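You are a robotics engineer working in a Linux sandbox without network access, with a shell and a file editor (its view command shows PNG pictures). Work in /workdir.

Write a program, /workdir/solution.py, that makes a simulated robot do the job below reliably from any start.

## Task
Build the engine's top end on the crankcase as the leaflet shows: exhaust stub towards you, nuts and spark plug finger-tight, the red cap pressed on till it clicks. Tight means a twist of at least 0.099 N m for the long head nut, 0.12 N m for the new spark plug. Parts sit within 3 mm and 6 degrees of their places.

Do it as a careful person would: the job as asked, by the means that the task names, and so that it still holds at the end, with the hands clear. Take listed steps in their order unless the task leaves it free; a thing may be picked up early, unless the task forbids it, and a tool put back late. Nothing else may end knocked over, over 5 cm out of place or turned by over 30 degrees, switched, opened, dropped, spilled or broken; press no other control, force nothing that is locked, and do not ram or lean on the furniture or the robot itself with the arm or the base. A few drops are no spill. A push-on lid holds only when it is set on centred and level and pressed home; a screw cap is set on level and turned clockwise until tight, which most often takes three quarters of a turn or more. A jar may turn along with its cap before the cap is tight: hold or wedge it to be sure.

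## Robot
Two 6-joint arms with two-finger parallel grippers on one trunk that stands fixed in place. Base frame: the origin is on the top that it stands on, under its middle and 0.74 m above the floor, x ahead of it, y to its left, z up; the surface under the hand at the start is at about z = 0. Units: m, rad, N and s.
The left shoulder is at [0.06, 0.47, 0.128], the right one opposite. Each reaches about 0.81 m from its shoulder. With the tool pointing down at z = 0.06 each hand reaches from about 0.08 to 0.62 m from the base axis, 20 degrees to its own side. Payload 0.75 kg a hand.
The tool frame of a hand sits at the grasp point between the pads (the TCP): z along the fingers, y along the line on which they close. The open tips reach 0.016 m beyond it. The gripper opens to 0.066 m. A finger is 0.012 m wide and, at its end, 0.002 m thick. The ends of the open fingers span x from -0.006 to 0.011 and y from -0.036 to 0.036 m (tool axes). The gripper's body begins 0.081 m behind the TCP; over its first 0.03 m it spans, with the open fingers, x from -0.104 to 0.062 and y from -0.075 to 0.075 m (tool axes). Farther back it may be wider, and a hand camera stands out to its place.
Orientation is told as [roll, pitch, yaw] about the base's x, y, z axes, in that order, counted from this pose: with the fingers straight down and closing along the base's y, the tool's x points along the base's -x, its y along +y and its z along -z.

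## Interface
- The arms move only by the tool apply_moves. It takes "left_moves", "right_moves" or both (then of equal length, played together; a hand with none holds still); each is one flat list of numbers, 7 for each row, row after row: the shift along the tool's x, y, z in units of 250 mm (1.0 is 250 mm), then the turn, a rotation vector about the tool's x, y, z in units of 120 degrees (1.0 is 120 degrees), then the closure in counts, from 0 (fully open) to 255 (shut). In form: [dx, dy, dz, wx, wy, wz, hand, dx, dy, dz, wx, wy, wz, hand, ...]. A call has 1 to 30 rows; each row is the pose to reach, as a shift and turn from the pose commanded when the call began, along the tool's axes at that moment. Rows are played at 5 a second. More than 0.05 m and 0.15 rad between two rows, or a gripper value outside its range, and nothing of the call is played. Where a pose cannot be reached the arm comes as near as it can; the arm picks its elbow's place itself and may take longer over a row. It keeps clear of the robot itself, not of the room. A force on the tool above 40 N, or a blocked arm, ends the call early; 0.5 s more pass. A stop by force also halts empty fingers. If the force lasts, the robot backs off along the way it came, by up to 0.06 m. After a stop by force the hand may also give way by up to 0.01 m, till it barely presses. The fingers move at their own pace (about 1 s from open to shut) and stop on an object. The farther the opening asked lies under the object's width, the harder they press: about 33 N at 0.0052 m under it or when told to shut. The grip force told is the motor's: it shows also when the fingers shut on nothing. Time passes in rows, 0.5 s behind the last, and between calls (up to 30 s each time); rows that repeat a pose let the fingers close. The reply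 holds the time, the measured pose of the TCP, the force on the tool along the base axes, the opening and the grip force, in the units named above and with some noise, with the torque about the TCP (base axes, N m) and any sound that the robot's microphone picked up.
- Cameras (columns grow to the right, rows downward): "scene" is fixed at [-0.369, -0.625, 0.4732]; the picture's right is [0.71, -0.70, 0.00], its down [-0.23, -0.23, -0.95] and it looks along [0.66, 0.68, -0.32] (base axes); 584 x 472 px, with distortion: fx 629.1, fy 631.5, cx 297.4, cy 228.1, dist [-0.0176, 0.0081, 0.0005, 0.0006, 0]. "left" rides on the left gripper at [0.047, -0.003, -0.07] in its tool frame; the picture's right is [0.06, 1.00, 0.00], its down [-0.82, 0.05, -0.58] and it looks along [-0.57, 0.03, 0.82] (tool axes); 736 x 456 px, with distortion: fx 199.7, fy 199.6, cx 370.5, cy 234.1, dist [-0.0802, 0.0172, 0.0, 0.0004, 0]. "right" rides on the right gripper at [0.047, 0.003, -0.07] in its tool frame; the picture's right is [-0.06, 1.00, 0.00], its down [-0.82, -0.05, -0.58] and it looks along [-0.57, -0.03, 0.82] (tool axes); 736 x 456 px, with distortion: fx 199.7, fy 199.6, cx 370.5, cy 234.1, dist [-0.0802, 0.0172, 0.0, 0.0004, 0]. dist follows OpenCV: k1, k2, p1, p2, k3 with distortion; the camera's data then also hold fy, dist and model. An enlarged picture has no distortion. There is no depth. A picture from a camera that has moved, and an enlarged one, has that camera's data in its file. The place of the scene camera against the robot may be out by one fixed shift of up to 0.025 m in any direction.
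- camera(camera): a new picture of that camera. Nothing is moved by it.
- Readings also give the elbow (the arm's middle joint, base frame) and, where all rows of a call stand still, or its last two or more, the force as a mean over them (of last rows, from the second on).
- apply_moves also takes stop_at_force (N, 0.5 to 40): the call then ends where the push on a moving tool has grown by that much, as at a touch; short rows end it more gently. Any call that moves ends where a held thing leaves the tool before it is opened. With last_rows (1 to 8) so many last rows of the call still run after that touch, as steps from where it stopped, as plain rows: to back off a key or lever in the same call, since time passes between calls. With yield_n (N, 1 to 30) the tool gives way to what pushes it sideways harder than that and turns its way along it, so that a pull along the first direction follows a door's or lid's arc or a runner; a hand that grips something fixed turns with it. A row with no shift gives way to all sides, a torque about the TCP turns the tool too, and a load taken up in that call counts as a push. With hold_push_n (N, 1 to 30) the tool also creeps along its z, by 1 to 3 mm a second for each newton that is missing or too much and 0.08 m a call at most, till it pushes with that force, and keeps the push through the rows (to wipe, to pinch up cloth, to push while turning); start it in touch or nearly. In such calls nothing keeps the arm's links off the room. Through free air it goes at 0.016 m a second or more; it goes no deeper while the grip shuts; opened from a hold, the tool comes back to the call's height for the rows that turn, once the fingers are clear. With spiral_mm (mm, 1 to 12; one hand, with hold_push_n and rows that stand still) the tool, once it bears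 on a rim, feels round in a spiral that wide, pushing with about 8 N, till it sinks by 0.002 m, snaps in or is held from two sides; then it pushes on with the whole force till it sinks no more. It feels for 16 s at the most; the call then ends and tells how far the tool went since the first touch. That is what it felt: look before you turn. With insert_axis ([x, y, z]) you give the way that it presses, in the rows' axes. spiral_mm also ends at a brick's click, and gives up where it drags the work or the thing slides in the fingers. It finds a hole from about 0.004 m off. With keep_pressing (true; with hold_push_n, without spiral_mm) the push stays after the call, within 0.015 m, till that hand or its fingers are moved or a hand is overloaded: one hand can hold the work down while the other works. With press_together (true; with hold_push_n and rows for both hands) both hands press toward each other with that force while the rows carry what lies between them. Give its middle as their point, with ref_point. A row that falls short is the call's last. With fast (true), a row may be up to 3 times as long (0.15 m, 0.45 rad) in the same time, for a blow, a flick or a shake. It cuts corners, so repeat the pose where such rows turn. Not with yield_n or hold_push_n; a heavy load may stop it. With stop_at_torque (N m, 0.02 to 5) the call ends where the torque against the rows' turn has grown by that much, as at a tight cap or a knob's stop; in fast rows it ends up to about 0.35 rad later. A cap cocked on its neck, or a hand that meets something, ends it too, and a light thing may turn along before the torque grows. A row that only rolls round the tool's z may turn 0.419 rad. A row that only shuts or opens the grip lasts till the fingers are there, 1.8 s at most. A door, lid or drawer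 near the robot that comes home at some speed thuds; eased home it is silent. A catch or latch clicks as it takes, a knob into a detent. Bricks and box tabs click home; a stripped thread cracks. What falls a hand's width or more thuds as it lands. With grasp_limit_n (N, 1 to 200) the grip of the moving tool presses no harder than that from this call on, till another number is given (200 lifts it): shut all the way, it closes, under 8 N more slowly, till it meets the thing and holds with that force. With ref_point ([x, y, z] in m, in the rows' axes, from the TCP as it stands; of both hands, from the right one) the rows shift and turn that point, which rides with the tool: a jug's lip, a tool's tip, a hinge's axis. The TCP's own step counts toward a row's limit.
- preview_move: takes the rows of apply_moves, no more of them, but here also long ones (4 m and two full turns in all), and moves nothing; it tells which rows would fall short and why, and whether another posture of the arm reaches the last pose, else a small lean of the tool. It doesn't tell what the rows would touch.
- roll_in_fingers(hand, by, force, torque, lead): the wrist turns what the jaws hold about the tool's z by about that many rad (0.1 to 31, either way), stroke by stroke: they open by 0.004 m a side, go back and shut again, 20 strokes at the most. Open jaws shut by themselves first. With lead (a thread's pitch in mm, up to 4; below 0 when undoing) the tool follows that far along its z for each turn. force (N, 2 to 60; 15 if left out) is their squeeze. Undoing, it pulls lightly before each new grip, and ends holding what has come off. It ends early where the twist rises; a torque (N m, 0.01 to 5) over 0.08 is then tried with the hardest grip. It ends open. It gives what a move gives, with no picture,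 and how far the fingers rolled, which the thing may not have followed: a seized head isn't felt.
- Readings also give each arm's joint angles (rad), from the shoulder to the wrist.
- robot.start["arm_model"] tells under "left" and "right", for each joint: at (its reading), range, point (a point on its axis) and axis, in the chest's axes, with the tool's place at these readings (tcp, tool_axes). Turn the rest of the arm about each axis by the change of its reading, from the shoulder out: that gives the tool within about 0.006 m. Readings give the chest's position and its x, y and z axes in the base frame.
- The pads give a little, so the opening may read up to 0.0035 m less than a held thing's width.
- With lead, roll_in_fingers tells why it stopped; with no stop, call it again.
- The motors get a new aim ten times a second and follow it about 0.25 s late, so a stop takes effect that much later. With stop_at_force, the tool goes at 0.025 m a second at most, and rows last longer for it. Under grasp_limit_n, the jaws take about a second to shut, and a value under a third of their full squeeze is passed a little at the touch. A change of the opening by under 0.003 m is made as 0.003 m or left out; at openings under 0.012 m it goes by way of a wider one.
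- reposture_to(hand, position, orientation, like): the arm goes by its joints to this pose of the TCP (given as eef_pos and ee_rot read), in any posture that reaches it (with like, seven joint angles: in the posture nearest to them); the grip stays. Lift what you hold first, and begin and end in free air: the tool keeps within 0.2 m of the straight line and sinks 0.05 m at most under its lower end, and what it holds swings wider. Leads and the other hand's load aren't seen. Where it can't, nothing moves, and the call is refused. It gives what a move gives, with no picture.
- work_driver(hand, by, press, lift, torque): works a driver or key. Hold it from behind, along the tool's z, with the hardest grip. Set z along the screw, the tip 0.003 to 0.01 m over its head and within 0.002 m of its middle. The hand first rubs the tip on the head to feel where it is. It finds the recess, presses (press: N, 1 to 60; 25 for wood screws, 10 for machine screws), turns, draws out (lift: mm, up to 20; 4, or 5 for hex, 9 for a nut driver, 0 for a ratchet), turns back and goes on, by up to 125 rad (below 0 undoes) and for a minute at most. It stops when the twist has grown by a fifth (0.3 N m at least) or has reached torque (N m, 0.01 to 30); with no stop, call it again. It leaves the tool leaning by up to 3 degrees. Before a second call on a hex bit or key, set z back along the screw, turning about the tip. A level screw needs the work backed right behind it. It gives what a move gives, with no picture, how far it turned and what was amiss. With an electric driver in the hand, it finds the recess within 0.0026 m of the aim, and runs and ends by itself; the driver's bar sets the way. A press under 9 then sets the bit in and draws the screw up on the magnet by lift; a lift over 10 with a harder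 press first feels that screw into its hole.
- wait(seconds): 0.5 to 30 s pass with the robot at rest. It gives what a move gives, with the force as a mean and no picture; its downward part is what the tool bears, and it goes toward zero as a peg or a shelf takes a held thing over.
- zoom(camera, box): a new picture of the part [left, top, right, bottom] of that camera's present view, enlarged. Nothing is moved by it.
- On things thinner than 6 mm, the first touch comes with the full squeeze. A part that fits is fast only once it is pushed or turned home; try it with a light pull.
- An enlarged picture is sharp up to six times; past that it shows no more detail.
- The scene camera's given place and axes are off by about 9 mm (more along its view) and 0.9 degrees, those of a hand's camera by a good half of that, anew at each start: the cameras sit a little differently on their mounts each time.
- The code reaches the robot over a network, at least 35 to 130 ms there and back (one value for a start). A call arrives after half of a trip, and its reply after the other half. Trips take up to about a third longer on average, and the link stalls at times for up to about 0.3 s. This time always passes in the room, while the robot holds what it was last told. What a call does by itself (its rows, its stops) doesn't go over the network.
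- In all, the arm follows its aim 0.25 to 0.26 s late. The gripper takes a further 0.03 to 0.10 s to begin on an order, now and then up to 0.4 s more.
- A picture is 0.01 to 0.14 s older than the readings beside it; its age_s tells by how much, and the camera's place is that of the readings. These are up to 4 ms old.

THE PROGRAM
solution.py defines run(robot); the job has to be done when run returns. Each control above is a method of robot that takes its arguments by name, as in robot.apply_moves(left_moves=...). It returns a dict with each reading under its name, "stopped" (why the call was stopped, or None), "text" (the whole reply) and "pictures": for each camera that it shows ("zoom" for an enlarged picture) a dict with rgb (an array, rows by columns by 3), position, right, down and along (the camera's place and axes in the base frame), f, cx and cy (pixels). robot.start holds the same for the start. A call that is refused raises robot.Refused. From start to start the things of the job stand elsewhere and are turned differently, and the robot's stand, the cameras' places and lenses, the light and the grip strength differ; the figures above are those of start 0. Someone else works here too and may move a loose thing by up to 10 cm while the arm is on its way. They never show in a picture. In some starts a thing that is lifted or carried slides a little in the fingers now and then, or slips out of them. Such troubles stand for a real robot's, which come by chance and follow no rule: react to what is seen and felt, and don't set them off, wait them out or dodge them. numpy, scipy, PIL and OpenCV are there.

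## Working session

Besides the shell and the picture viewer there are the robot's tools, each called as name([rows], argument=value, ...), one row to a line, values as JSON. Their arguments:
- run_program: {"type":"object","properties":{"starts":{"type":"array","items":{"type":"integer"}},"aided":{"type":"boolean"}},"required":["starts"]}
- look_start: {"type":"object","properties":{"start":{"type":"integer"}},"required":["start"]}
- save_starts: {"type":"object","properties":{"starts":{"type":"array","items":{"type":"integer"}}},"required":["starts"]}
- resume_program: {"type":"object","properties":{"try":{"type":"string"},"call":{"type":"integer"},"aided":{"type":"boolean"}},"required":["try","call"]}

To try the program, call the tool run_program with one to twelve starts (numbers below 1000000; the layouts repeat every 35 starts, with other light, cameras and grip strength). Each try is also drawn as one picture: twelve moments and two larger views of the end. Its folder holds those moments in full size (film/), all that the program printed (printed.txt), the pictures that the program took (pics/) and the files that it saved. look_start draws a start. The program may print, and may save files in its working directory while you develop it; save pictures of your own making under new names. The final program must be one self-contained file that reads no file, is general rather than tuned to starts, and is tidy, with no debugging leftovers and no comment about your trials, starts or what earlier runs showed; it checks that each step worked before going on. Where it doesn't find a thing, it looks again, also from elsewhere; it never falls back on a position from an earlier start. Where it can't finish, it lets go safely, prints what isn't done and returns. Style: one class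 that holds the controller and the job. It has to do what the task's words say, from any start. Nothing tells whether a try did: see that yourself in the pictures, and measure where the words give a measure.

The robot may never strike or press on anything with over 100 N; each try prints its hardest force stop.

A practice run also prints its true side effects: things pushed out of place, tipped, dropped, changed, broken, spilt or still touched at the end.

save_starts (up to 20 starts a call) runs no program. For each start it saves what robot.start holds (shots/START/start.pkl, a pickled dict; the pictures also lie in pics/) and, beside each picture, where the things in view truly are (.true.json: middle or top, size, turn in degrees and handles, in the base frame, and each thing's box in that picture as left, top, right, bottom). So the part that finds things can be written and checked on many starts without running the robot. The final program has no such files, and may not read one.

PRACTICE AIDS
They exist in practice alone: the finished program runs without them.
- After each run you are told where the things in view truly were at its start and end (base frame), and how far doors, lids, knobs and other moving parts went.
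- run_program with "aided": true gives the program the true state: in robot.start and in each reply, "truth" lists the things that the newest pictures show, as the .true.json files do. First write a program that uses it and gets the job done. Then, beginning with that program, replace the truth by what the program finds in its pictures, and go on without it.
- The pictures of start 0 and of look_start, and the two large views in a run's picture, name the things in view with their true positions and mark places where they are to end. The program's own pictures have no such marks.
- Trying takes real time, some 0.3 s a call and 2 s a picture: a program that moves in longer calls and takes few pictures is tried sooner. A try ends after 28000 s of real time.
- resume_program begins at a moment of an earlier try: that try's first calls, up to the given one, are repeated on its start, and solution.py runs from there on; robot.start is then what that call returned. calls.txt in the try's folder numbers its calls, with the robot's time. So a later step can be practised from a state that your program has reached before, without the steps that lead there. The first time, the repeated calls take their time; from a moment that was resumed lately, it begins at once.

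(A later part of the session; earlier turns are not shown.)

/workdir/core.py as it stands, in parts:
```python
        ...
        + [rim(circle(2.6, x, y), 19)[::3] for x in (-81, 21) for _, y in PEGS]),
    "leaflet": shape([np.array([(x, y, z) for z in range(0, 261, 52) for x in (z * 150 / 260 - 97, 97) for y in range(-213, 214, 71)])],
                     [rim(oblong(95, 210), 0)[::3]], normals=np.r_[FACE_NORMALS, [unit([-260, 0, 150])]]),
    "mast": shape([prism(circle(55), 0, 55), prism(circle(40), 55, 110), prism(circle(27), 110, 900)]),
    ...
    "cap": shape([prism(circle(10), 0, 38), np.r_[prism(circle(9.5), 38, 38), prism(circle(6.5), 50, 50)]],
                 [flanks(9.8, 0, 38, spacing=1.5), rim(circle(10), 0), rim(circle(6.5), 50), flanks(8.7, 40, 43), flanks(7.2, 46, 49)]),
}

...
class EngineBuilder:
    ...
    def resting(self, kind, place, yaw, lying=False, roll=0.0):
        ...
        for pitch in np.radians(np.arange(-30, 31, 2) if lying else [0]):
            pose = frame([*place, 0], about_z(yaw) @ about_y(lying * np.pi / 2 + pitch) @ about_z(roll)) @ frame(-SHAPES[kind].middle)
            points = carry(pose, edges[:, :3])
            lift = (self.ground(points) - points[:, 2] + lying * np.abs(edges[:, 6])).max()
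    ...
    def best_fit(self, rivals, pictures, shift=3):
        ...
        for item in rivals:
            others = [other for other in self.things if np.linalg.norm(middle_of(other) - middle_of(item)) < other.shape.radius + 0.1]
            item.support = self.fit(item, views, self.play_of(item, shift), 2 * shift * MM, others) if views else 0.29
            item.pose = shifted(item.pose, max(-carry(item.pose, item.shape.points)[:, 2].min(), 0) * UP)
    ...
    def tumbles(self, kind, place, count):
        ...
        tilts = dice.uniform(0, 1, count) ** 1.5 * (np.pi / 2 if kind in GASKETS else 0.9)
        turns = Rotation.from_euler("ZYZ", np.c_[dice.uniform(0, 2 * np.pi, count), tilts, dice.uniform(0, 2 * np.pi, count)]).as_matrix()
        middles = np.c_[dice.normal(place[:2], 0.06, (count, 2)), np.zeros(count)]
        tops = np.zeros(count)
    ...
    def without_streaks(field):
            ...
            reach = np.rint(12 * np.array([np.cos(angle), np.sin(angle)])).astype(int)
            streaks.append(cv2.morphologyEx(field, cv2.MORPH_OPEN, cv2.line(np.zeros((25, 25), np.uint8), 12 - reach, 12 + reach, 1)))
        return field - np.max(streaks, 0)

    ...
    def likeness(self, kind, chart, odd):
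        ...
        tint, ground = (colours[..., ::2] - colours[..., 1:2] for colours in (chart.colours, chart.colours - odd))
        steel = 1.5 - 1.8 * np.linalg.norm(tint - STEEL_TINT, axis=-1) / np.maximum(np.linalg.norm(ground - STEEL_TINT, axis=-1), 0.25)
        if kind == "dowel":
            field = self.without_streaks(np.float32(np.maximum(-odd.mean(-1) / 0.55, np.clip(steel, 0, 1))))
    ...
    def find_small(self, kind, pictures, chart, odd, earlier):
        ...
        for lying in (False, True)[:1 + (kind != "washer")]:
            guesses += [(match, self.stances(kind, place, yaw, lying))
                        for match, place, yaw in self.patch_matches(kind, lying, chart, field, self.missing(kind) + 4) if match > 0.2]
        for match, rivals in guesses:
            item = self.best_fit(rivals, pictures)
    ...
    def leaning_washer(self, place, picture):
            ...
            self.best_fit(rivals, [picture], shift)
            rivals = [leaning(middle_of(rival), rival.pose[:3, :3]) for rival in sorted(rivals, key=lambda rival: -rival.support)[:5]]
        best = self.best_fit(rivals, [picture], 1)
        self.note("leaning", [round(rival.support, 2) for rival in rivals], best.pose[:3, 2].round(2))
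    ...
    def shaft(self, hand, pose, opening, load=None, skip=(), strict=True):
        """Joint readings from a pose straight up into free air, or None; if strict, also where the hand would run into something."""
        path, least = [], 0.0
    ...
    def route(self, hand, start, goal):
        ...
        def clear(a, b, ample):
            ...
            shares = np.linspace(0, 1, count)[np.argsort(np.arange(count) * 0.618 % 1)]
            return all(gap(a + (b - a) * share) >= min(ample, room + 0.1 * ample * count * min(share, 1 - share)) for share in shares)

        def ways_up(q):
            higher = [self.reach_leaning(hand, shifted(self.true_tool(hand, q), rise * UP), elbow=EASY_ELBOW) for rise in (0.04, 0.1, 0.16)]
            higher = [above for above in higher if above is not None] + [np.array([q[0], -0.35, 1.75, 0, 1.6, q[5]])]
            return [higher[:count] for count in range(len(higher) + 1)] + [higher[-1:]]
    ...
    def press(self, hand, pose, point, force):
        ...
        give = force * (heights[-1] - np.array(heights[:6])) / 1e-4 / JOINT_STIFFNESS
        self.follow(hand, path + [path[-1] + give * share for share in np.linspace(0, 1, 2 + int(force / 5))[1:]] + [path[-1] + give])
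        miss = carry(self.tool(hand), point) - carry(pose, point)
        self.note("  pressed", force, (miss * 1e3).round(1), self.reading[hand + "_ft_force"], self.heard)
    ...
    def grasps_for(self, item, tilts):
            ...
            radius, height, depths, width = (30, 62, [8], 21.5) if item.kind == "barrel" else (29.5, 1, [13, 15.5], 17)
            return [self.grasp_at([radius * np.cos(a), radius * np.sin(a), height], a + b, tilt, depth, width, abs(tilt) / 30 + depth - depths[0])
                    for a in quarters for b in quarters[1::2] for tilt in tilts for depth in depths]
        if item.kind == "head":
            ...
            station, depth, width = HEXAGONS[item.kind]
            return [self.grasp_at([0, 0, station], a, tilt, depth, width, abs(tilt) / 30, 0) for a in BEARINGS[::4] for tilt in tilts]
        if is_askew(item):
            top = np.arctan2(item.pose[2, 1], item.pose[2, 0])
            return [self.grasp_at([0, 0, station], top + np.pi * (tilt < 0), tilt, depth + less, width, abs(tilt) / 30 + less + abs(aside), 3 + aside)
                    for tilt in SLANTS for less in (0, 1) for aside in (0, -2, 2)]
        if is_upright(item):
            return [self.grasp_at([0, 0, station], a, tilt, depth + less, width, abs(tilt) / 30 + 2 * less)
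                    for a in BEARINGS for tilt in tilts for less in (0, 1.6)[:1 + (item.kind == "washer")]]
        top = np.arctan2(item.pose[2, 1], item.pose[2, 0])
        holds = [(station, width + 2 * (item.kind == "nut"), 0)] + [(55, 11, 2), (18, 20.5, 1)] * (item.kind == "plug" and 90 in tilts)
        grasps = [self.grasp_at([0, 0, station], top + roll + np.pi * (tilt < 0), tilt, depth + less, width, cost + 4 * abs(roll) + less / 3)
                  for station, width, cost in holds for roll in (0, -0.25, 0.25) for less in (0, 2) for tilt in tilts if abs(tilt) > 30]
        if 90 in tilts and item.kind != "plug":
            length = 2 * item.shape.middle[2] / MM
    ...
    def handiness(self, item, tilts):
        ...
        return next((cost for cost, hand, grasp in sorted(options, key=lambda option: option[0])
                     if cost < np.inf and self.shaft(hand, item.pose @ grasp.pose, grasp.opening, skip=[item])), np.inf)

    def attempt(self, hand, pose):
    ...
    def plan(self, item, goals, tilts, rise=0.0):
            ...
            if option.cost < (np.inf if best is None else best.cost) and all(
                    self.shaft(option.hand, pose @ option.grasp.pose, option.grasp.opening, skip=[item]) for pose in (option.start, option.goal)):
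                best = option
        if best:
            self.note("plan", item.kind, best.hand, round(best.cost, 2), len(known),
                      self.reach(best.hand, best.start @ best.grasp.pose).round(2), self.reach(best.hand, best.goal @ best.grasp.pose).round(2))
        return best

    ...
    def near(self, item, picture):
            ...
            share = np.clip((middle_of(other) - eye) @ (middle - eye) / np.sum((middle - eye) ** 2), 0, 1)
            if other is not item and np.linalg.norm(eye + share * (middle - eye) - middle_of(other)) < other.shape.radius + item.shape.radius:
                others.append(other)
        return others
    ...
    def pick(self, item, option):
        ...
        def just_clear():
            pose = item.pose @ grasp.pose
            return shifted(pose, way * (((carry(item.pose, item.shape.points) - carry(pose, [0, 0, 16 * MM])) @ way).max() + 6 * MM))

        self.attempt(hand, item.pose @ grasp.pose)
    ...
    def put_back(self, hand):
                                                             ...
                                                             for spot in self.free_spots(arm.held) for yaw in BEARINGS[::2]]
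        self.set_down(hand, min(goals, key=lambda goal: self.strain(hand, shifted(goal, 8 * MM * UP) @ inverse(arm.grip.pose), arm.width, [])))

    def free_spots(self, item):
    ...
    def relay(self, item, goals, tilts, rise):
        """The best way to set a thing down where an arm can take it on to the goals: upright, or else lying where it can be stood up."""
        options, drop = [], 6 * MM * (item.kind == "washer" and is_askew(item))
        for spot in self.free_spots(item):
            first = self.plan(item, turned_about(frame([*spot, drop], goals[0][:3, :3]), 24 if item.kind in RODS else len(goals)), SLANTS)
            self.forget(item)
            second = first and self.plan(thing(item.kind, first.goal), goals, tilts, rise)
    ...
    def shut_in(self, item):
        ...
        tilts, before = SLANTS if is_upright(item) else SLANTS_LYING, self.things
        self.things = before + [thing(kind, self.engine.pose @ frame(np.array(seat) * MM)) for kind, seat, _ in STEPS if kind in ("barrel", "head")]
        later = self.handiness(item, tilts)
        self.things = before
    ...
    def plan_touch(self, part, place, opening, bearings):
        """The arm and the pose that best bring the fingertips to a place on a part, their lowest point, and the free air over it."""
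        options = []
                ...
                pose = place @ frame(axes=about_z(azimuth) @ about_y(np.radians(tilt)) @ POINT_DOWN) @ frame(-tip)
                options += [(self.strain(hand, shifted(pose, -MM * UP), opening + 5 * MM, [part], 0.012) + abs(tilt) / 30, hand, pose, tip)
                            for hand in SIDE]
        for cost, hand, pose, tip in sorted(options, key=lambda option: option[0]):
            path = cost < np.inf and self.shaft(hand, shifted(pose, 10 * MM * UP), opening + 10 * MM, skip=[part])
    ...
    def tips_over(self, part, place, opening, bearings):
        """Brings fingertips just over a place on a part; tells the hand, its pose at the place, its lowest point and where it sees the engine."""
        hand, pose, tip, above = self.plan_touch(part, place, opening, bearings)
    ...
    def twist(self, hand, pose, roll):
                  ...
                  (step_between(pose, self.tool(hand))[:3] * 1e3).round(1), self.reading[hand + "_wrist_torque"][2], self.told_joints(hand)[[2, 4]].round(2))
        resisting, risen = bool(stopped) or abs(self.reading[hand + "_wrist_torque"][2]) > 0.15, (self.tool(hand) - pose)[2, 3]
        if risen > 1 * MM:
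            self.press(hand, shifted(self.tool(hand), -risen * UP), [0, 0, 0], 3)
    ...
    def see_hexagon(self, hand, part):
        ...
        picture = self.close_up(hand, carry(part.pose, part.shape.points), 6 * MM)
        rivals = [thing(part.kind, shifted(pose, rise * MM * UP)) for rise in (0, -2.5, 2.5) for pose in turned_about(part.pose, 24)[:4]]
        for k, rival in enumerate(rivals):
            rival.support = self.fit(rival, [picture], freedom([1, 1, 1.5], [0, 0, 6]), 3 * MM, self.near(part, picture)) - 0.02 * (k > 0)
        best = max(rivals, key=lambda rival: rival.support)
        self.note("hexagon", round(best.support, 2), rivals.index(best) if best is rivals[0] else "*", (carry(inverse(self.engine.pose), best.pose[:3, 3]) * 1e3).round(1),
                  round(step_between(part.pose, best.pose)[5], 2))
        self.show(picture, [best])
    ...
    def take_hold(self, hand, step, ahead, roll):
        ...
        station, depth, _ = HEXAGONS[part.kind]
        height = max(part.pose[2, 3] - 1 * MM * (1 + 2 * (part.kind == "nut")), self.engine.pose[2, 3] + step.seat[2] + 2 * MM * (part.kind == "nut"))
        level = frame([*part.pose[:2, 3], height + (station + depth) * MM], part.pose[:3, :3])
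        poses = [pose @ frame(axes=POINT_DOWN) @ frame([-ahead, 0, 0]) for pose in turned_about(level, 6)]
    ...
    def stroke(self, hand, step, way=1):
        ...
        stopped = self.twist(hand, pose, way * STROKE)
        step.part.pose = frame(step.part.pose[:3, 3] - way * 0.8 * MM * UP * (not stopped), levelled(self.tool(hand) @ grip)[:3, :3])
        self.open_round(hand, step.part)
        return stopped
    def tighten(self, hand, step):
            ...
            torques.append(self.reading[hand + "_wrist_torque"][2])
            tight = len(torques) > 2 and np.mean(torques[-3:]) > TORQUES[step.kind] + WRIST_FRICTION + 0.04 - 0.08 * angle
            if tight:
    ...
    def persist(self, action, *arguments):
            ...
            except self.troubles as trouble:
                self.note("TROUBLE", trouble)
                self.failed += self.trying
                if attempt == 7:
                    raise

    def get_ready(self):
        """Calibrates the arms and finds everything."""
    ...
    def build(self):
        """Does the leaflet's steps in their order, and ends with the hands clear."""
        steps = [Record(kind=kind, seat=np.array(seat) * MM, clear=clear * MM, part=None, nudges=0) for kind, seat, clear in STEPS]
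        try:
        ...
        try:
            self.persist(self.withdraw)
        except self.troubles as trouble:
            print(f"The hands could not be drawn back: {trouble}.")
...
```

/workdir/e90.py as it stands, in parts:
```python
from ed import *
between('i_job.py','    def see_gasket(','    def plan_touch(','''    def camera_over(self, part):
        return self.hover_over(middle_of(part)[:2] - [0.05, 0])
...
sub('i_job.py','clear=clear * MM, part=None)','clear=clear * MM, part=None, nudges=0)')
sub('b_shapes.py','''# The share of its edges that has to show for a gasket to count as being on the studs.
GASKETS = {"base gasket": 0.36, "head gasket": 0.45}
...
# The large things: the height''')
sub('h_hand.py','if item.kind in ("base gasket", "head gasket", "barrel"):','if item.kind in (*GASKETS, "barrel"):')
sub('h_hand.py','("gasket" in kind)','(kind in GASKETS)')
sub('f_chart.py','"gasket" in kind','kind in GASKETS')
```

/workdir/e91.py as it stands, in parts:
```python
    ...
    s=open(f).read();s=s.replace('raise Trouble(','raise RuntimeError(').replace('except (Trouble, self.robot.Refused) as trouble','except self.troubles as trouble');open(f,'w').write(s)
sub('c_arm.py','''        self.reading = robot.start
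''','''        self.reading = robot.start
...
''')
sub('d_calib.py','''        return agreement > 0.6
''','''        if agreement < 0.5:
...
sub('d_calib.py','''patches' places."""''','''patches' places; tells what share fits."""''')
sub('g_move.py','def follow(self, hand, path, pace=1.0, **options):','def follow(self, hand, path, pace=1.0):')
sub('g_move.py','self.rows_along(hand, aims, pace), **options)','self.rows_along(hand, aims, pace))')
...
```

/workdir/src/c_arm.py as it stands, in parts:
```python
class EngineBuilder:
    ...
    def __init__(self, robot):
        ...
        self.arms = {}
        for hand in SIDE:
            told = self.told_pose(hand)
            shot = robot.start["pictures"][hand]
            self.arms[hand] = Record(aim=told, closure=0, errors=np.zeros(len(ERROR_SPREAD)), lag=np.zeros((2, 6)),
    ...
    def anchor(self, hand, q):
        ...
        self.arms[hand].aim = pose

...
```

```bash
cd /workdir && cat > e92.py <<'E'
from ed import *
B,C,F,G,H,I='b_shapes.py','c_arm.py','f_chart.py','g_move.py','h_hand.py','i_job.py'
sub(B,'''[np.array([(x, y, z) for z in range(0, 261, 52) for x in (z * 150 / 260 - 97, 97) for y in range(-213, 214, 71)])],''',
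'''[np.array([(x, y, z) for z in range(0, 261, 52) for x in (z * 150 / 260 - 97, 97)
                                for y in range(-213, 214, 71)])],''')
sub(B,'''rim(circle(6.5), 50), flanks(8.7, 40, 43), flanks(7.2, 46, 49)]),''','''rim(circle(6.5), 50),
                  flanks(8.7, 40, 43), flanks(7.2, 46, 49)]),''')
sub(C,'''orientation=angles.tolist(), like=like.tolist())''','''orientation=angles.tolist(),
                   like=like.tolist())''')
sub(F,'''            pose = frame([*place, 0], about_z(yaw) @ about_y(lying * np.pi / 2 + pitch) @ about_z(roll)) @ frame(-SHAPES[kind].middle)
''','''            axes = about_z(yaw) @ about_y(lying * np.pi / 2 + pitch) @ about_z(roll)
            pose = frame([*place, 0], axes) @ frame(-SHAPES[kind].middle)
''')
sub(F,'''others = [other for other in self.things if np.linalg.norm(middle_of(other) - middle_of(item)) < other.shape.radius + 0.1]''',
'''others = [other for other in self.things
                      if np.linalg.norm(middle_of(other) - middle_of(item)) < other.shape.radius + 0.1]''')
sub(F,'''        turns = Rotation.from_euler("ZYZ", np.c_[dice.uniform(0, 2 * np.pi, count), tilts, dice.uniform(0, 2 * np.pi, count)]).as_matrix()
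''','''        angles = np.c_[dice.uniform(0, 2 * np.pi, count), tilts, dice.uniform(0, 2 * np.pi, count)]
        turns = Rotation.from_euler("ZYZ", angles).as_matrix()
''')
sub(F,'''            streaks.append(cv2.morphologyEx(field, cv2.MORPH_OPEN, cv2.line(np.zeros((25, 25), np.uint8), 12 - reach, 12 + reach, 1)))
''','''            stroke = cv2.line(np.zeros((25, 25), np.uint8), 12 - reach, 12 + reach, 1)
            streaks.append(cv2.morphologyEx(field, cv2.MORPH_OPEN, stroke))
''')
sub(F,'''        steel = 1.5 - 1.8 * np.linalg.norm(tint - STEEL_TINT, axis=-1) / np.maximum(np.linalg.norm(ground - STEEL_TINT, axis=-1), 0.25)
''','''        contrast = np.maximum(np.linalg.norm(ground - STEEL_TINT, axis=-1), 0.25)
        steel = 1.5 - 1.8 * np.linalg.norm(tint - STEEL_TINT, axis=-1) / contrast
''')
sub(F,'''            guesses += [(match, self.stances(kind, place, yaw, lying))
                        for match, place, yaw in self.patch_matches(kind, lying, chart, field, self.missing(kind) + 4) if match > 0.2]
''','''            patches = self.patch_matches(kind, lying, chart, field, self.missing(kind) + 4)
            guesses += [(match, self.stances(kind, place, yaw, lying)) for match, place, yaw in patches if match > 0.2]
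''')
sub(F,'''            rivals = [leaning(middle_of(rival), rival.pose[:3, :3]) for rival in sorted(rivals, key=lambda rival: -rival.support)[:5]]
''','''            rivals.sort(key=lambda rival: -rival.support)
            rivals = [leaning(middle_of(rival), rival.pose[:3, :3]) for rival in rivals[:5]]
''')
sub(G,'''or None; if strict, also where the hand would run into something."""''','''or None; if strict, also where the hand would hit something."""''')
sub(G,'''>= min(ample, room + 0.1 * ample * count * min(share, 1 - share)) for share in shares)''','''>= min(ample, room + 0.1 * ample * count * min(share, 1 - share))
                       for share in shares)''')
sub(G,'''elbow=EASY_ELBOW) for rise in (0.04, 0.1, 0.16)]''','''elbow=EASY_ELBOW)
                      for rise in (0.04, 0.1, 0.16)]''')
sub(G,'''        self.follow(hand, path + [path[-1] + give * share for share in np.linspace(0, 1, 2 + int(force / 5))[1:]] + [path[-1] + give])
''','''        shares = [*np.linspace(0, 1, 2 + int(force / 5))[1:], 1]
        self.follow(hand, path + [path[-1] + give * share for share in shares])
''')
sub(H,'''a + b, tilt, depth, width, abs(tilt) / 30 + depth - depths[0])''','''a + b, tilt, depth, width,
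                                  abs(tilt) / 30 + depth - depths[0])''')
sub(H,'''abs(tilt) / 30, 0) for a in BEARINGS[::4] for tilt in tilts]''','''abs(tilt) / 30, 0)
                    for a in BEARINGS[::4] for tilt in tilts]''')
sub(H,'''depth + less, width, abs(tilt) / 30 + less + abs(aside), 3 + aside)''','''depth + less, width,
                                  abs(tilt) / 30 + less + abs(aside), 3 + aside)''')
sub(H,'''        holds = [(station, width + 2 * (item.kind == "nut"), 0)] + [(55, 11, 2), (18, 20.5, 1)] * (item.kind == "plug" and 90 in tilts)
''','''        holds = [(station, width + 2 * (item.kind == "nut"), 0)]
        if item.kind == "plug" and 90 in tilts:
            holds += [(55, 11, 2), (18, 20.5, 1)]
''')
sub(H,'''depth + less, width, cost + 4 * abs(roll) + less / 3)
                  for station, width, cost in holds for roll in (0, -0.25, 0.25) for less in (0, 2) for tilt in tilts if abs(tilt) > 30]''',
'''depth + less, width,
                                cost + 4 * abs(roll) + less / 3)
                  for station, width, cost in holds for roll in (0, -0.25, 0.25) for less in (0, 2)
                  for tilt in tilts if abs(tilt) > 30]''')
sub(H,'''skip=[item]) for pose in (option.start, option.goal)):''','''skip=[item])
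                    for pose in (option.start, option.goal)):''')
sub(H,'''            if other is not item and np.linalg.norm(eye + share * (middle - eye) - middle_of(other)) < other.shape.radius + item.shape.radius:
''','''            aside = np.linalg.norm(eye + share * (middle - eye) - middle_of(other))
            if other is not item and aside < other.shape.radius + item.shape.radius:
''')
sub(H,'''            return shifted(pose, way * (((carry(item.pose, item.shape.points) - carry(pose, [0, 0, 16 * MM])) @ way).max() + 6 * MM))
''','''            heights = (carry(item.pose, item.shape.points) - carry(pose, [0, 0, 16 * MM])) @ way
            return shifted(pose, way * (heights.max() + 6 * MM))
''')
sub(H,'''        self.set_down(hand, min(goals, key=lambda goal: self.strain(hand, shifted(goal, 8 * MM * UP) @ inverse(arm.grip.pose), arm.width, [])))
''','''        strains = [self.strain(hand, shifted(goal, 8 * MM * UP) @ inverse(arm.grip.pose), arm.width, []) for goal in goals]
        self.set_down(hand, goals[np.argmin(strains)])
''')
sub(H,'''"""The best way to set a thing down where an arm can take it on to the goals: upright, or else lying where it can be stood up."""''',
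'''"""The best way to set a thing down upright where an arm can take it on to the goals, or None."""''')
sub(H,'''            first = self.plan(item, turned_about(frame([*spot, drop], goals[0][:3, :3]), 24 if item.kind in RODS else len(goals)), SLANTS)
''','''            stands = turned_about(frame([*spot, drop], goals[0][:3, :3]), 24 if item.kind in RODS else len(goals))
            first = self.plan(item, stands, SLANTS)
''')
sub(H,'''np.array(seat) * MM)) for kind, seat, _ in STEPS if kind in ("barrel", "head")]''','''np.array(seat) * MM))
                                for kind, seat, _ in STEPS if kind in ("barrel", "head")]''')
sub(I,'''"""The arm and the pose that best bring the fingertips to a place on a part, their lowest point, and the free air over it."""''',
'''"""The arm and pose that best bring the fingertips to a place on a part, their lowest point, and the free air over it."""''')
sub(I,'''                options += [(self.strain(hand, shifted(pose, -MM * UP), opening + 5 * MM, [part], 0.012) + abs(tilt) / 30, hand, pose, tip)
                            for hand in SIDE]
''','''                for hand in SIDE:
                    strain = self.strain(hand, shifted(pose, -MM * UP), opening + 5 * MM, [part], 0.012)
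                    options.append((strain + abs(tilt) / 30, hand, pose, tip))
''')
sub(I,'''"""Brings fingertips just over a place on a part; tells the hand, its pose at the place, its lowest point and where it sees the engine."""''',
'''"""Brings fingertips just over a place on a part; tells the hand, its pose there, its lowest point and the engine's pose."""''')
sub(I,'''for rise in (0, -2.5, 2.5) for pose in turned_about(part.pose, 24)[:4]]
        for k, rival in enumerate(rivals):
            rival.support = self.fit(rival, [picture], freedom([1, 1, 1.5], [0, 0, 6]), 3 * MM, self.near(part, picture)) - 0.02 * (k > 0)
''','''for rise in (0, -2.5, 2.5)
                  for pose in turned_about(part.pose, 24)[:4]]
        others = self.near(part, picture)
        for k, rival in enumerate(rivals):
            rival.support = self.fit(rival, [picture], freedom([1, 1, 1.5], [0, 0, 6]), 3 * MM, others) - 0.02 * (k > 0)
''')
sub(I,'''        height = max(part.pose[2, 3] - 1 * MM * (1 + 2 * (part.kind == "nut")), self.engine.pose[2, 3] + step.seat[2] + 2 * MM * (part.kind == "nut"))
''','''        leeway = 2 * MM * (part.kind == "nut")
        height = max(part.pose[2, 3] - 1 * MM - leeway, self.engine.pose[2, 3] + step.seat[2] + leeway)
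''')
sub(I,'''        step.part.pose = frame(step.part.pose[:3, 3] - way * 0.8 * MM * UP * (not stopped), levelled(self.tool(hand) @ grip)[:3, :3])
''','''        advance = 0.0 if stopped else way * 0.8 * MM
        step.part.pose = frame(step.part.pose[:3, 3] - advance * UP, levelled(self.tool(hand) @ grip)[:3, :3])
''')
sub(I,'''        resisting, risen = bool(stopped) or abs(self.reading[hand + "_wrist_torque"][2]) > 0.15, (self.tool(hand) - pose)[2, 3]
''','''        resisting = bool(stopped) or abs(self.reading[hand + "_wrist_torque"][2]) > 0.15
        risen = (self.tool(hand) - pose)[2, 3]
''')
sub(I,'''            tight = len(torques) > 2 and np.mean(torques[-3:]) > TORQUES''','''            step.torque = np.mean(torques[-3:])
            tight = len(torques) > 2 and step.torque > TORQUES''')
between(I,'''        steps = [Record(kind=kind''','''        try:
            self.persist(self.withdraw)''','''        steps = [Record(kind=kind, seat=np.array(seat) * MM, clear=clear * MM, part=None, nudges=0, torque=0.0, done=False)
                 for kind, seat, clear in STEPS]
        try:
            self.persist(self.get_ready)
            for step in steps:
                self.note("==== STEP", sum(other.done for other in steps), step.kind)
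                self.persist(self.do_step, step)
                step.done = True
            twists = ", ".join(f"{step.kind} {step.torque:.2f}" for step in steps if step.kind in TORQUES)
            print(f"The top end is built. Twists at the wrist in N m: {twists}.")
        except self.troubles as trouble:
            print(f"Stopped: {trouble}. Not done: {', '.join(step.kind for step in steps if not step.done)}.")
''')
sub(I,'''                if attempt == 7:
                    raise
''','''                if attempt == 7:
                    raise
                print(f"Trying again: {trouble}.")
''')
sub(I,'''self.note("TROUBLE", trouble)''','''self.note("TROUBLE", trouble, "" if type(trouble) is RuntimeError else __import__("traceback").format_exc())''')
sub(H,'''        if best:
            self.note("plan", item.kind, best.hand, round(best.cost, 2), len(known),
                      self.reach(best.hand, best.start @ best.grasp.pose).round(2), self.reach(best.hand, best.goal @ best.grasp.pose).round(2))
''','''        self.note("plan", item.kind, best and (best.hand, round(best.cost, 2), len(known),
                  self.reach(best.hand, best.start @ best.grasp.pose).round(2), self.reach(best.hand, best.goal @ best.grasp.pose).round(2)))
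''')
E
PYTHONPATH=. python e92.py && ./build.sh
cat > strip.py <<'E'
"""core.py -> final.py without the logging hooks; reports unused names"""
import ast,re,sys
src=open('/workdir/core.py').read();T=ast.parse(src);L=src.split('\n');drop=set()
def hook(n): return isinstance(n,ast.Call) and isinstance(n.func,ast.Attribute) and n.func.attr in('note','show') and getattr(n.func.value,'id','')=='self'
for n in ast.walk(T):
    if isinstance(n,ast.Expr) and (hook(n.value) or isinstance(n.value,ast.ListComp) and hook(n.value.elt)): drop|=set(range(n.lineno,n.end_lineno+1))
    if isinstance(n,ast.FunctionDef) and n.name in('note','show'): drop|=set(range(n.lineno,n.end_lineno+2))
out='\n'.join(l for i,l in enumerate(L,1) if i not in drop).rstrip()+'\n'
open('/workdir/final.py','w').write(out);T=ast.parse(out)
print('lines',out.count('\n'),'longest',max(map(len,out.split('\n'))),'classes',[n.name for n in ast.walk(T) if isinstance(n,ast.ClassDef)])
words=re.findall(r'\w+',out)
for n in ast.walk(T):
    if isinstance(n,ast.FunctionDef):
        if words.count(n.name)<2 and n.name not in('run','__init__'): print('unused def',n.name)
        st={x.id for x in ast.walk(n) if isinstance(x,ast.Name) and isinstance(x.ctx,ast.Store)}|{a.arg for a in n.args.args}
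        ld={x.id for x in ast.walk(n) if isinstance(x,ast.Name) and isinstance(x.ctx,ast.Load)}
        if st-ld-{'_'}: print('unused in',n.name,st-ld-{'_'})
for n in T.body:
    if isinstance(n,ast.Assign):
        for x in ast.walk(n.targets[0]):
            if isinstance(x,ast.Name) and words.count(x.id)<2: print('unused const',x.id)
import builtins
known={x.id for x in ast.walk(T) if isinstance(x,ast.Name) and isinstance(x.ctx,ast.Store)}|{x.name for x in ast.walk(T) if isinstance(x,(ast.FunctionDef,ast.ClassDef,ast.ExceptHandler))}|{x.arg for x in ast.walk(T) if isinstance(x,ast.arg)}|set(dir(builtins))|{'np','cv2','sparse','scipy','Rotation','Record'}
print('unknown',{x.id for x in ast.walk(T) if isinstance(x,ast.Name)}-known)
meths={n.name for n in ast.walk(T) if isinstance(n,ast.FunctionDef)}|{x.attr for x in ast.walk(T) if isinstance(x,ast.Attribute) and isinstance(x.ctx,ast.Store)}
print('unknown attrs',{x.attr for x in ast.walk(T) if isinstance(x,ast.Attribute) and getattr(x.value,'id','')=='self'}-meths)
E
python strip.py; python -c "import final"; grep -n "note\|show(" final.py | head; awk 'length>132' final.py; grep -n "^ *#" final.py
```

```text
lines 2302 longest 132 classes ['EngineBuilder']
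unused in survey_poses {'self'}
unused in park_pose {'self'}
unknown set()
unknown attrs set()
18:# The arm: link lengths, joint ranges and the slack that friction leaves in each joint.
34:# How far an arm may differ from its drawing: joint offsets, camera mount, sag, shift and tilt of its base.
155:# ---- the things of the job as convex solids and visible edges, drawn in millimetres ----
299:# The large things: the height and the heights' range of the edges to seek from above, and the turns that look alike there.
302:# The loose things in the order in which they are sought, and how many there are.
305:# Rings on the things that are told from others by their colour.
308:# Where the fingers take the round things: the height on the thing, how far beyond the TCP, and the width there.
313:# How each part goes on: its turns that are alike, the fingers' slants on it, the height at which it meets the engine,
314:# and how far below that it surely is on.
320:# The opening and the forces with which the fingertips press a part home.
324:# The leaflet's steps: the part, its seat in the crankcase's frame, and how far above that the fingers leave it.
430:    # ---- readings and the arms' own errors ----
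480:    # ---- moving ----
534:    # ---- pictures ----
565:    # ---- calibration on the bench top's pattern ----
714:    # ---- fitting a thing's edges to pictures ----
795:    # ---- finding the things ----
1299:    # ---- keeping clear of things ----
1401:    # ---- moving precisely with joints that stick ----
1527:    # ---- choosing grasps ----
1626:    # ---- looking from the hand ----
1701:    # ---- taking up and setting down ----
1874:    # ---- getting the parts onto the engine ----
1976:    # ---- pressing parts home ----
2100:    # ---- screwing ----
2198:    # ---- the job ----
```

```bash
cd /workdir && PYTHONPATH=. python - <<'E'
from ed import *
sub('d_calib.py','    def survey_poses(self, hand):','    @staticmethod\n    def survey_poses(hand):')
sub('d_calib.py','    def park_pose(self, hand):','    @staticmethod\n    def park_pose(hand):')
E
./build.sh && python strip.py && cp final.py solution.py && cp final.py backup/final_037.py && cp core.py backup/core_037.py && sed -n '/^    def make_fast/,$p' solution.py && df -h /workdir | tail -1 && free -m
```

```text
lines 2304 longest 132 classes ['EngineBuilder']
unknown set()
unknown attrs set()
    def make_fast(self, hand, step):
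        """Sees to it that a part on the engine is home; the hand is the one still round it, or None."""
        if step.kind in TORQUES:
            return self.screw_down(hand, step)
        if hand is not None:
            self.rise(hand)
        if step.kind == "dowel" and hand is not None:
            return self.press_home(step.part)
        if step.kind in GASKETS:
            return self.ease_down(hand, step)
        height = self.check_seat(hand, step)
        if not self.has_clicked() if step.kind == "cap" else height > 1.8 * MM:
            self.press_home(step.part)

    def follow_up_slip(self, step):
        """Sees whether a part that slipped has come to lie in its place; otherwise everything is looked over anew."""
        part, self.slipped = self.slipped, None
        seats = turned_about(self.engine.pose @ frame(step.seat), FITTINGS[step.kind].alike)
        seat = min(seats, key=lambda seat: np.linalg.norm(step_between(seat, part.pose)[3:]))
        placed = thing(step.kind, shifted(seat, 5 * MM * UP * (step.kind in TORQUES)), fixed=True)
        if (part.kind == step.kind and np.linalg.norm((part.pose - seat)[:2, 3]) < 0.012
                and (step.kind not in GASKETS or max(self.see_gasket(None, placed)) > 0.4)):
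            step.part = placed
            self.things.append(placed)
        else:
            self.fallen = part
            self.take_stock()

    def recover(self):
        """Gets both hands empty and into free air."""
        for hand, arm in self.arms.items():
            self.relax(hand)
            if not self.holds(hand):
                if arm.held is not None:
                    self.slipped = self.in_hand(hand)
                arm.held = arm.grip = None
                if arm.closure == 255:
                    self.set_opening(hand, self.opening(hand) + 10 * MM)
            self.rise(hand)
        for hand, arm in self.arms.items():
            if arm.held is not None:
                self.put_back(hand)

    def persist(self, action, *arguments):
        """Tries an action up to eight times, clearing the hands between tries."""
        self.failed = []
        for attempt in range(8):
            try:
                self.trying = []
                if attempt:
                    self.recover()
                return action(*arguments)
            except self.troubles as trouble:
                self.failed += self.trying
                if attempt == 7:
                    raise
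                print(f"Trying again: {trouble}.")

    def get_ready(self):
        """Calibrates the arms and finds everything."""
        survey = self.survey()
        self.calibrate(survey)
        self.find_fixtures(survey)
        for hand in SIDE:
            self.relax(hand)
        close = self.inspect_bench()
        self.adjust_errors(survey + close, *self.match_patches(survey + close, 5), 0.0016)
        self.find_fixtures(survey + close)
        self.take_stock(close)

    def do_step(self, step):
        if self.slipped is not None:
            self.follow_up_slip(step)
        if step.kind == "barrel" and step.part is None and self.fallen is None:
            self.clear_corners()
        self.make_fast(self.put_on(step) if step.part is None else None, step)

    def withdraw(self):
        self.recover()
        for hand in SIDE:
            self.park(hand)

    def build(self):
        """Does the leaflet's steps in their order, and ends with the hands clear."""
        steps = [Record(kind=kind, seat=np.array(seat) * MM, clear=clear * MM, part=None, nudges=0, torque=0.0, done=False)
                 for kind, seat, clear in STEPS]
        try:
            self.persist(self.get_ready)
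            for step in steps:
                self.persist(self.do_step, step)
                step.done = True
            twists = ", ".join(f"{step.kind} {step.torque:.2f}" for step in steps if step.kind in TORQUES)
            print(f"The top end is built. Twists at the wrist in N m: {twists}.")
        except self.troubles as trouble:
            print(f"Stopped: {trouble}. Not done: {', '.join(step.kind for step in steps if not step.done)}.")
        try:
            self.persist(self.withdraw)
        except self.troubles as trouble:
            print(f"The hands could not be drawn back: {trouble}.")


def run(robot):
    EngineBuilder(robot).build()
/dev/vda        252G  9.3G   72G  12% /
               total        used        free      shared  buff/cache   available
Mem:            3984         446        3378          13         455        3538
Swap:              0           0           0
```

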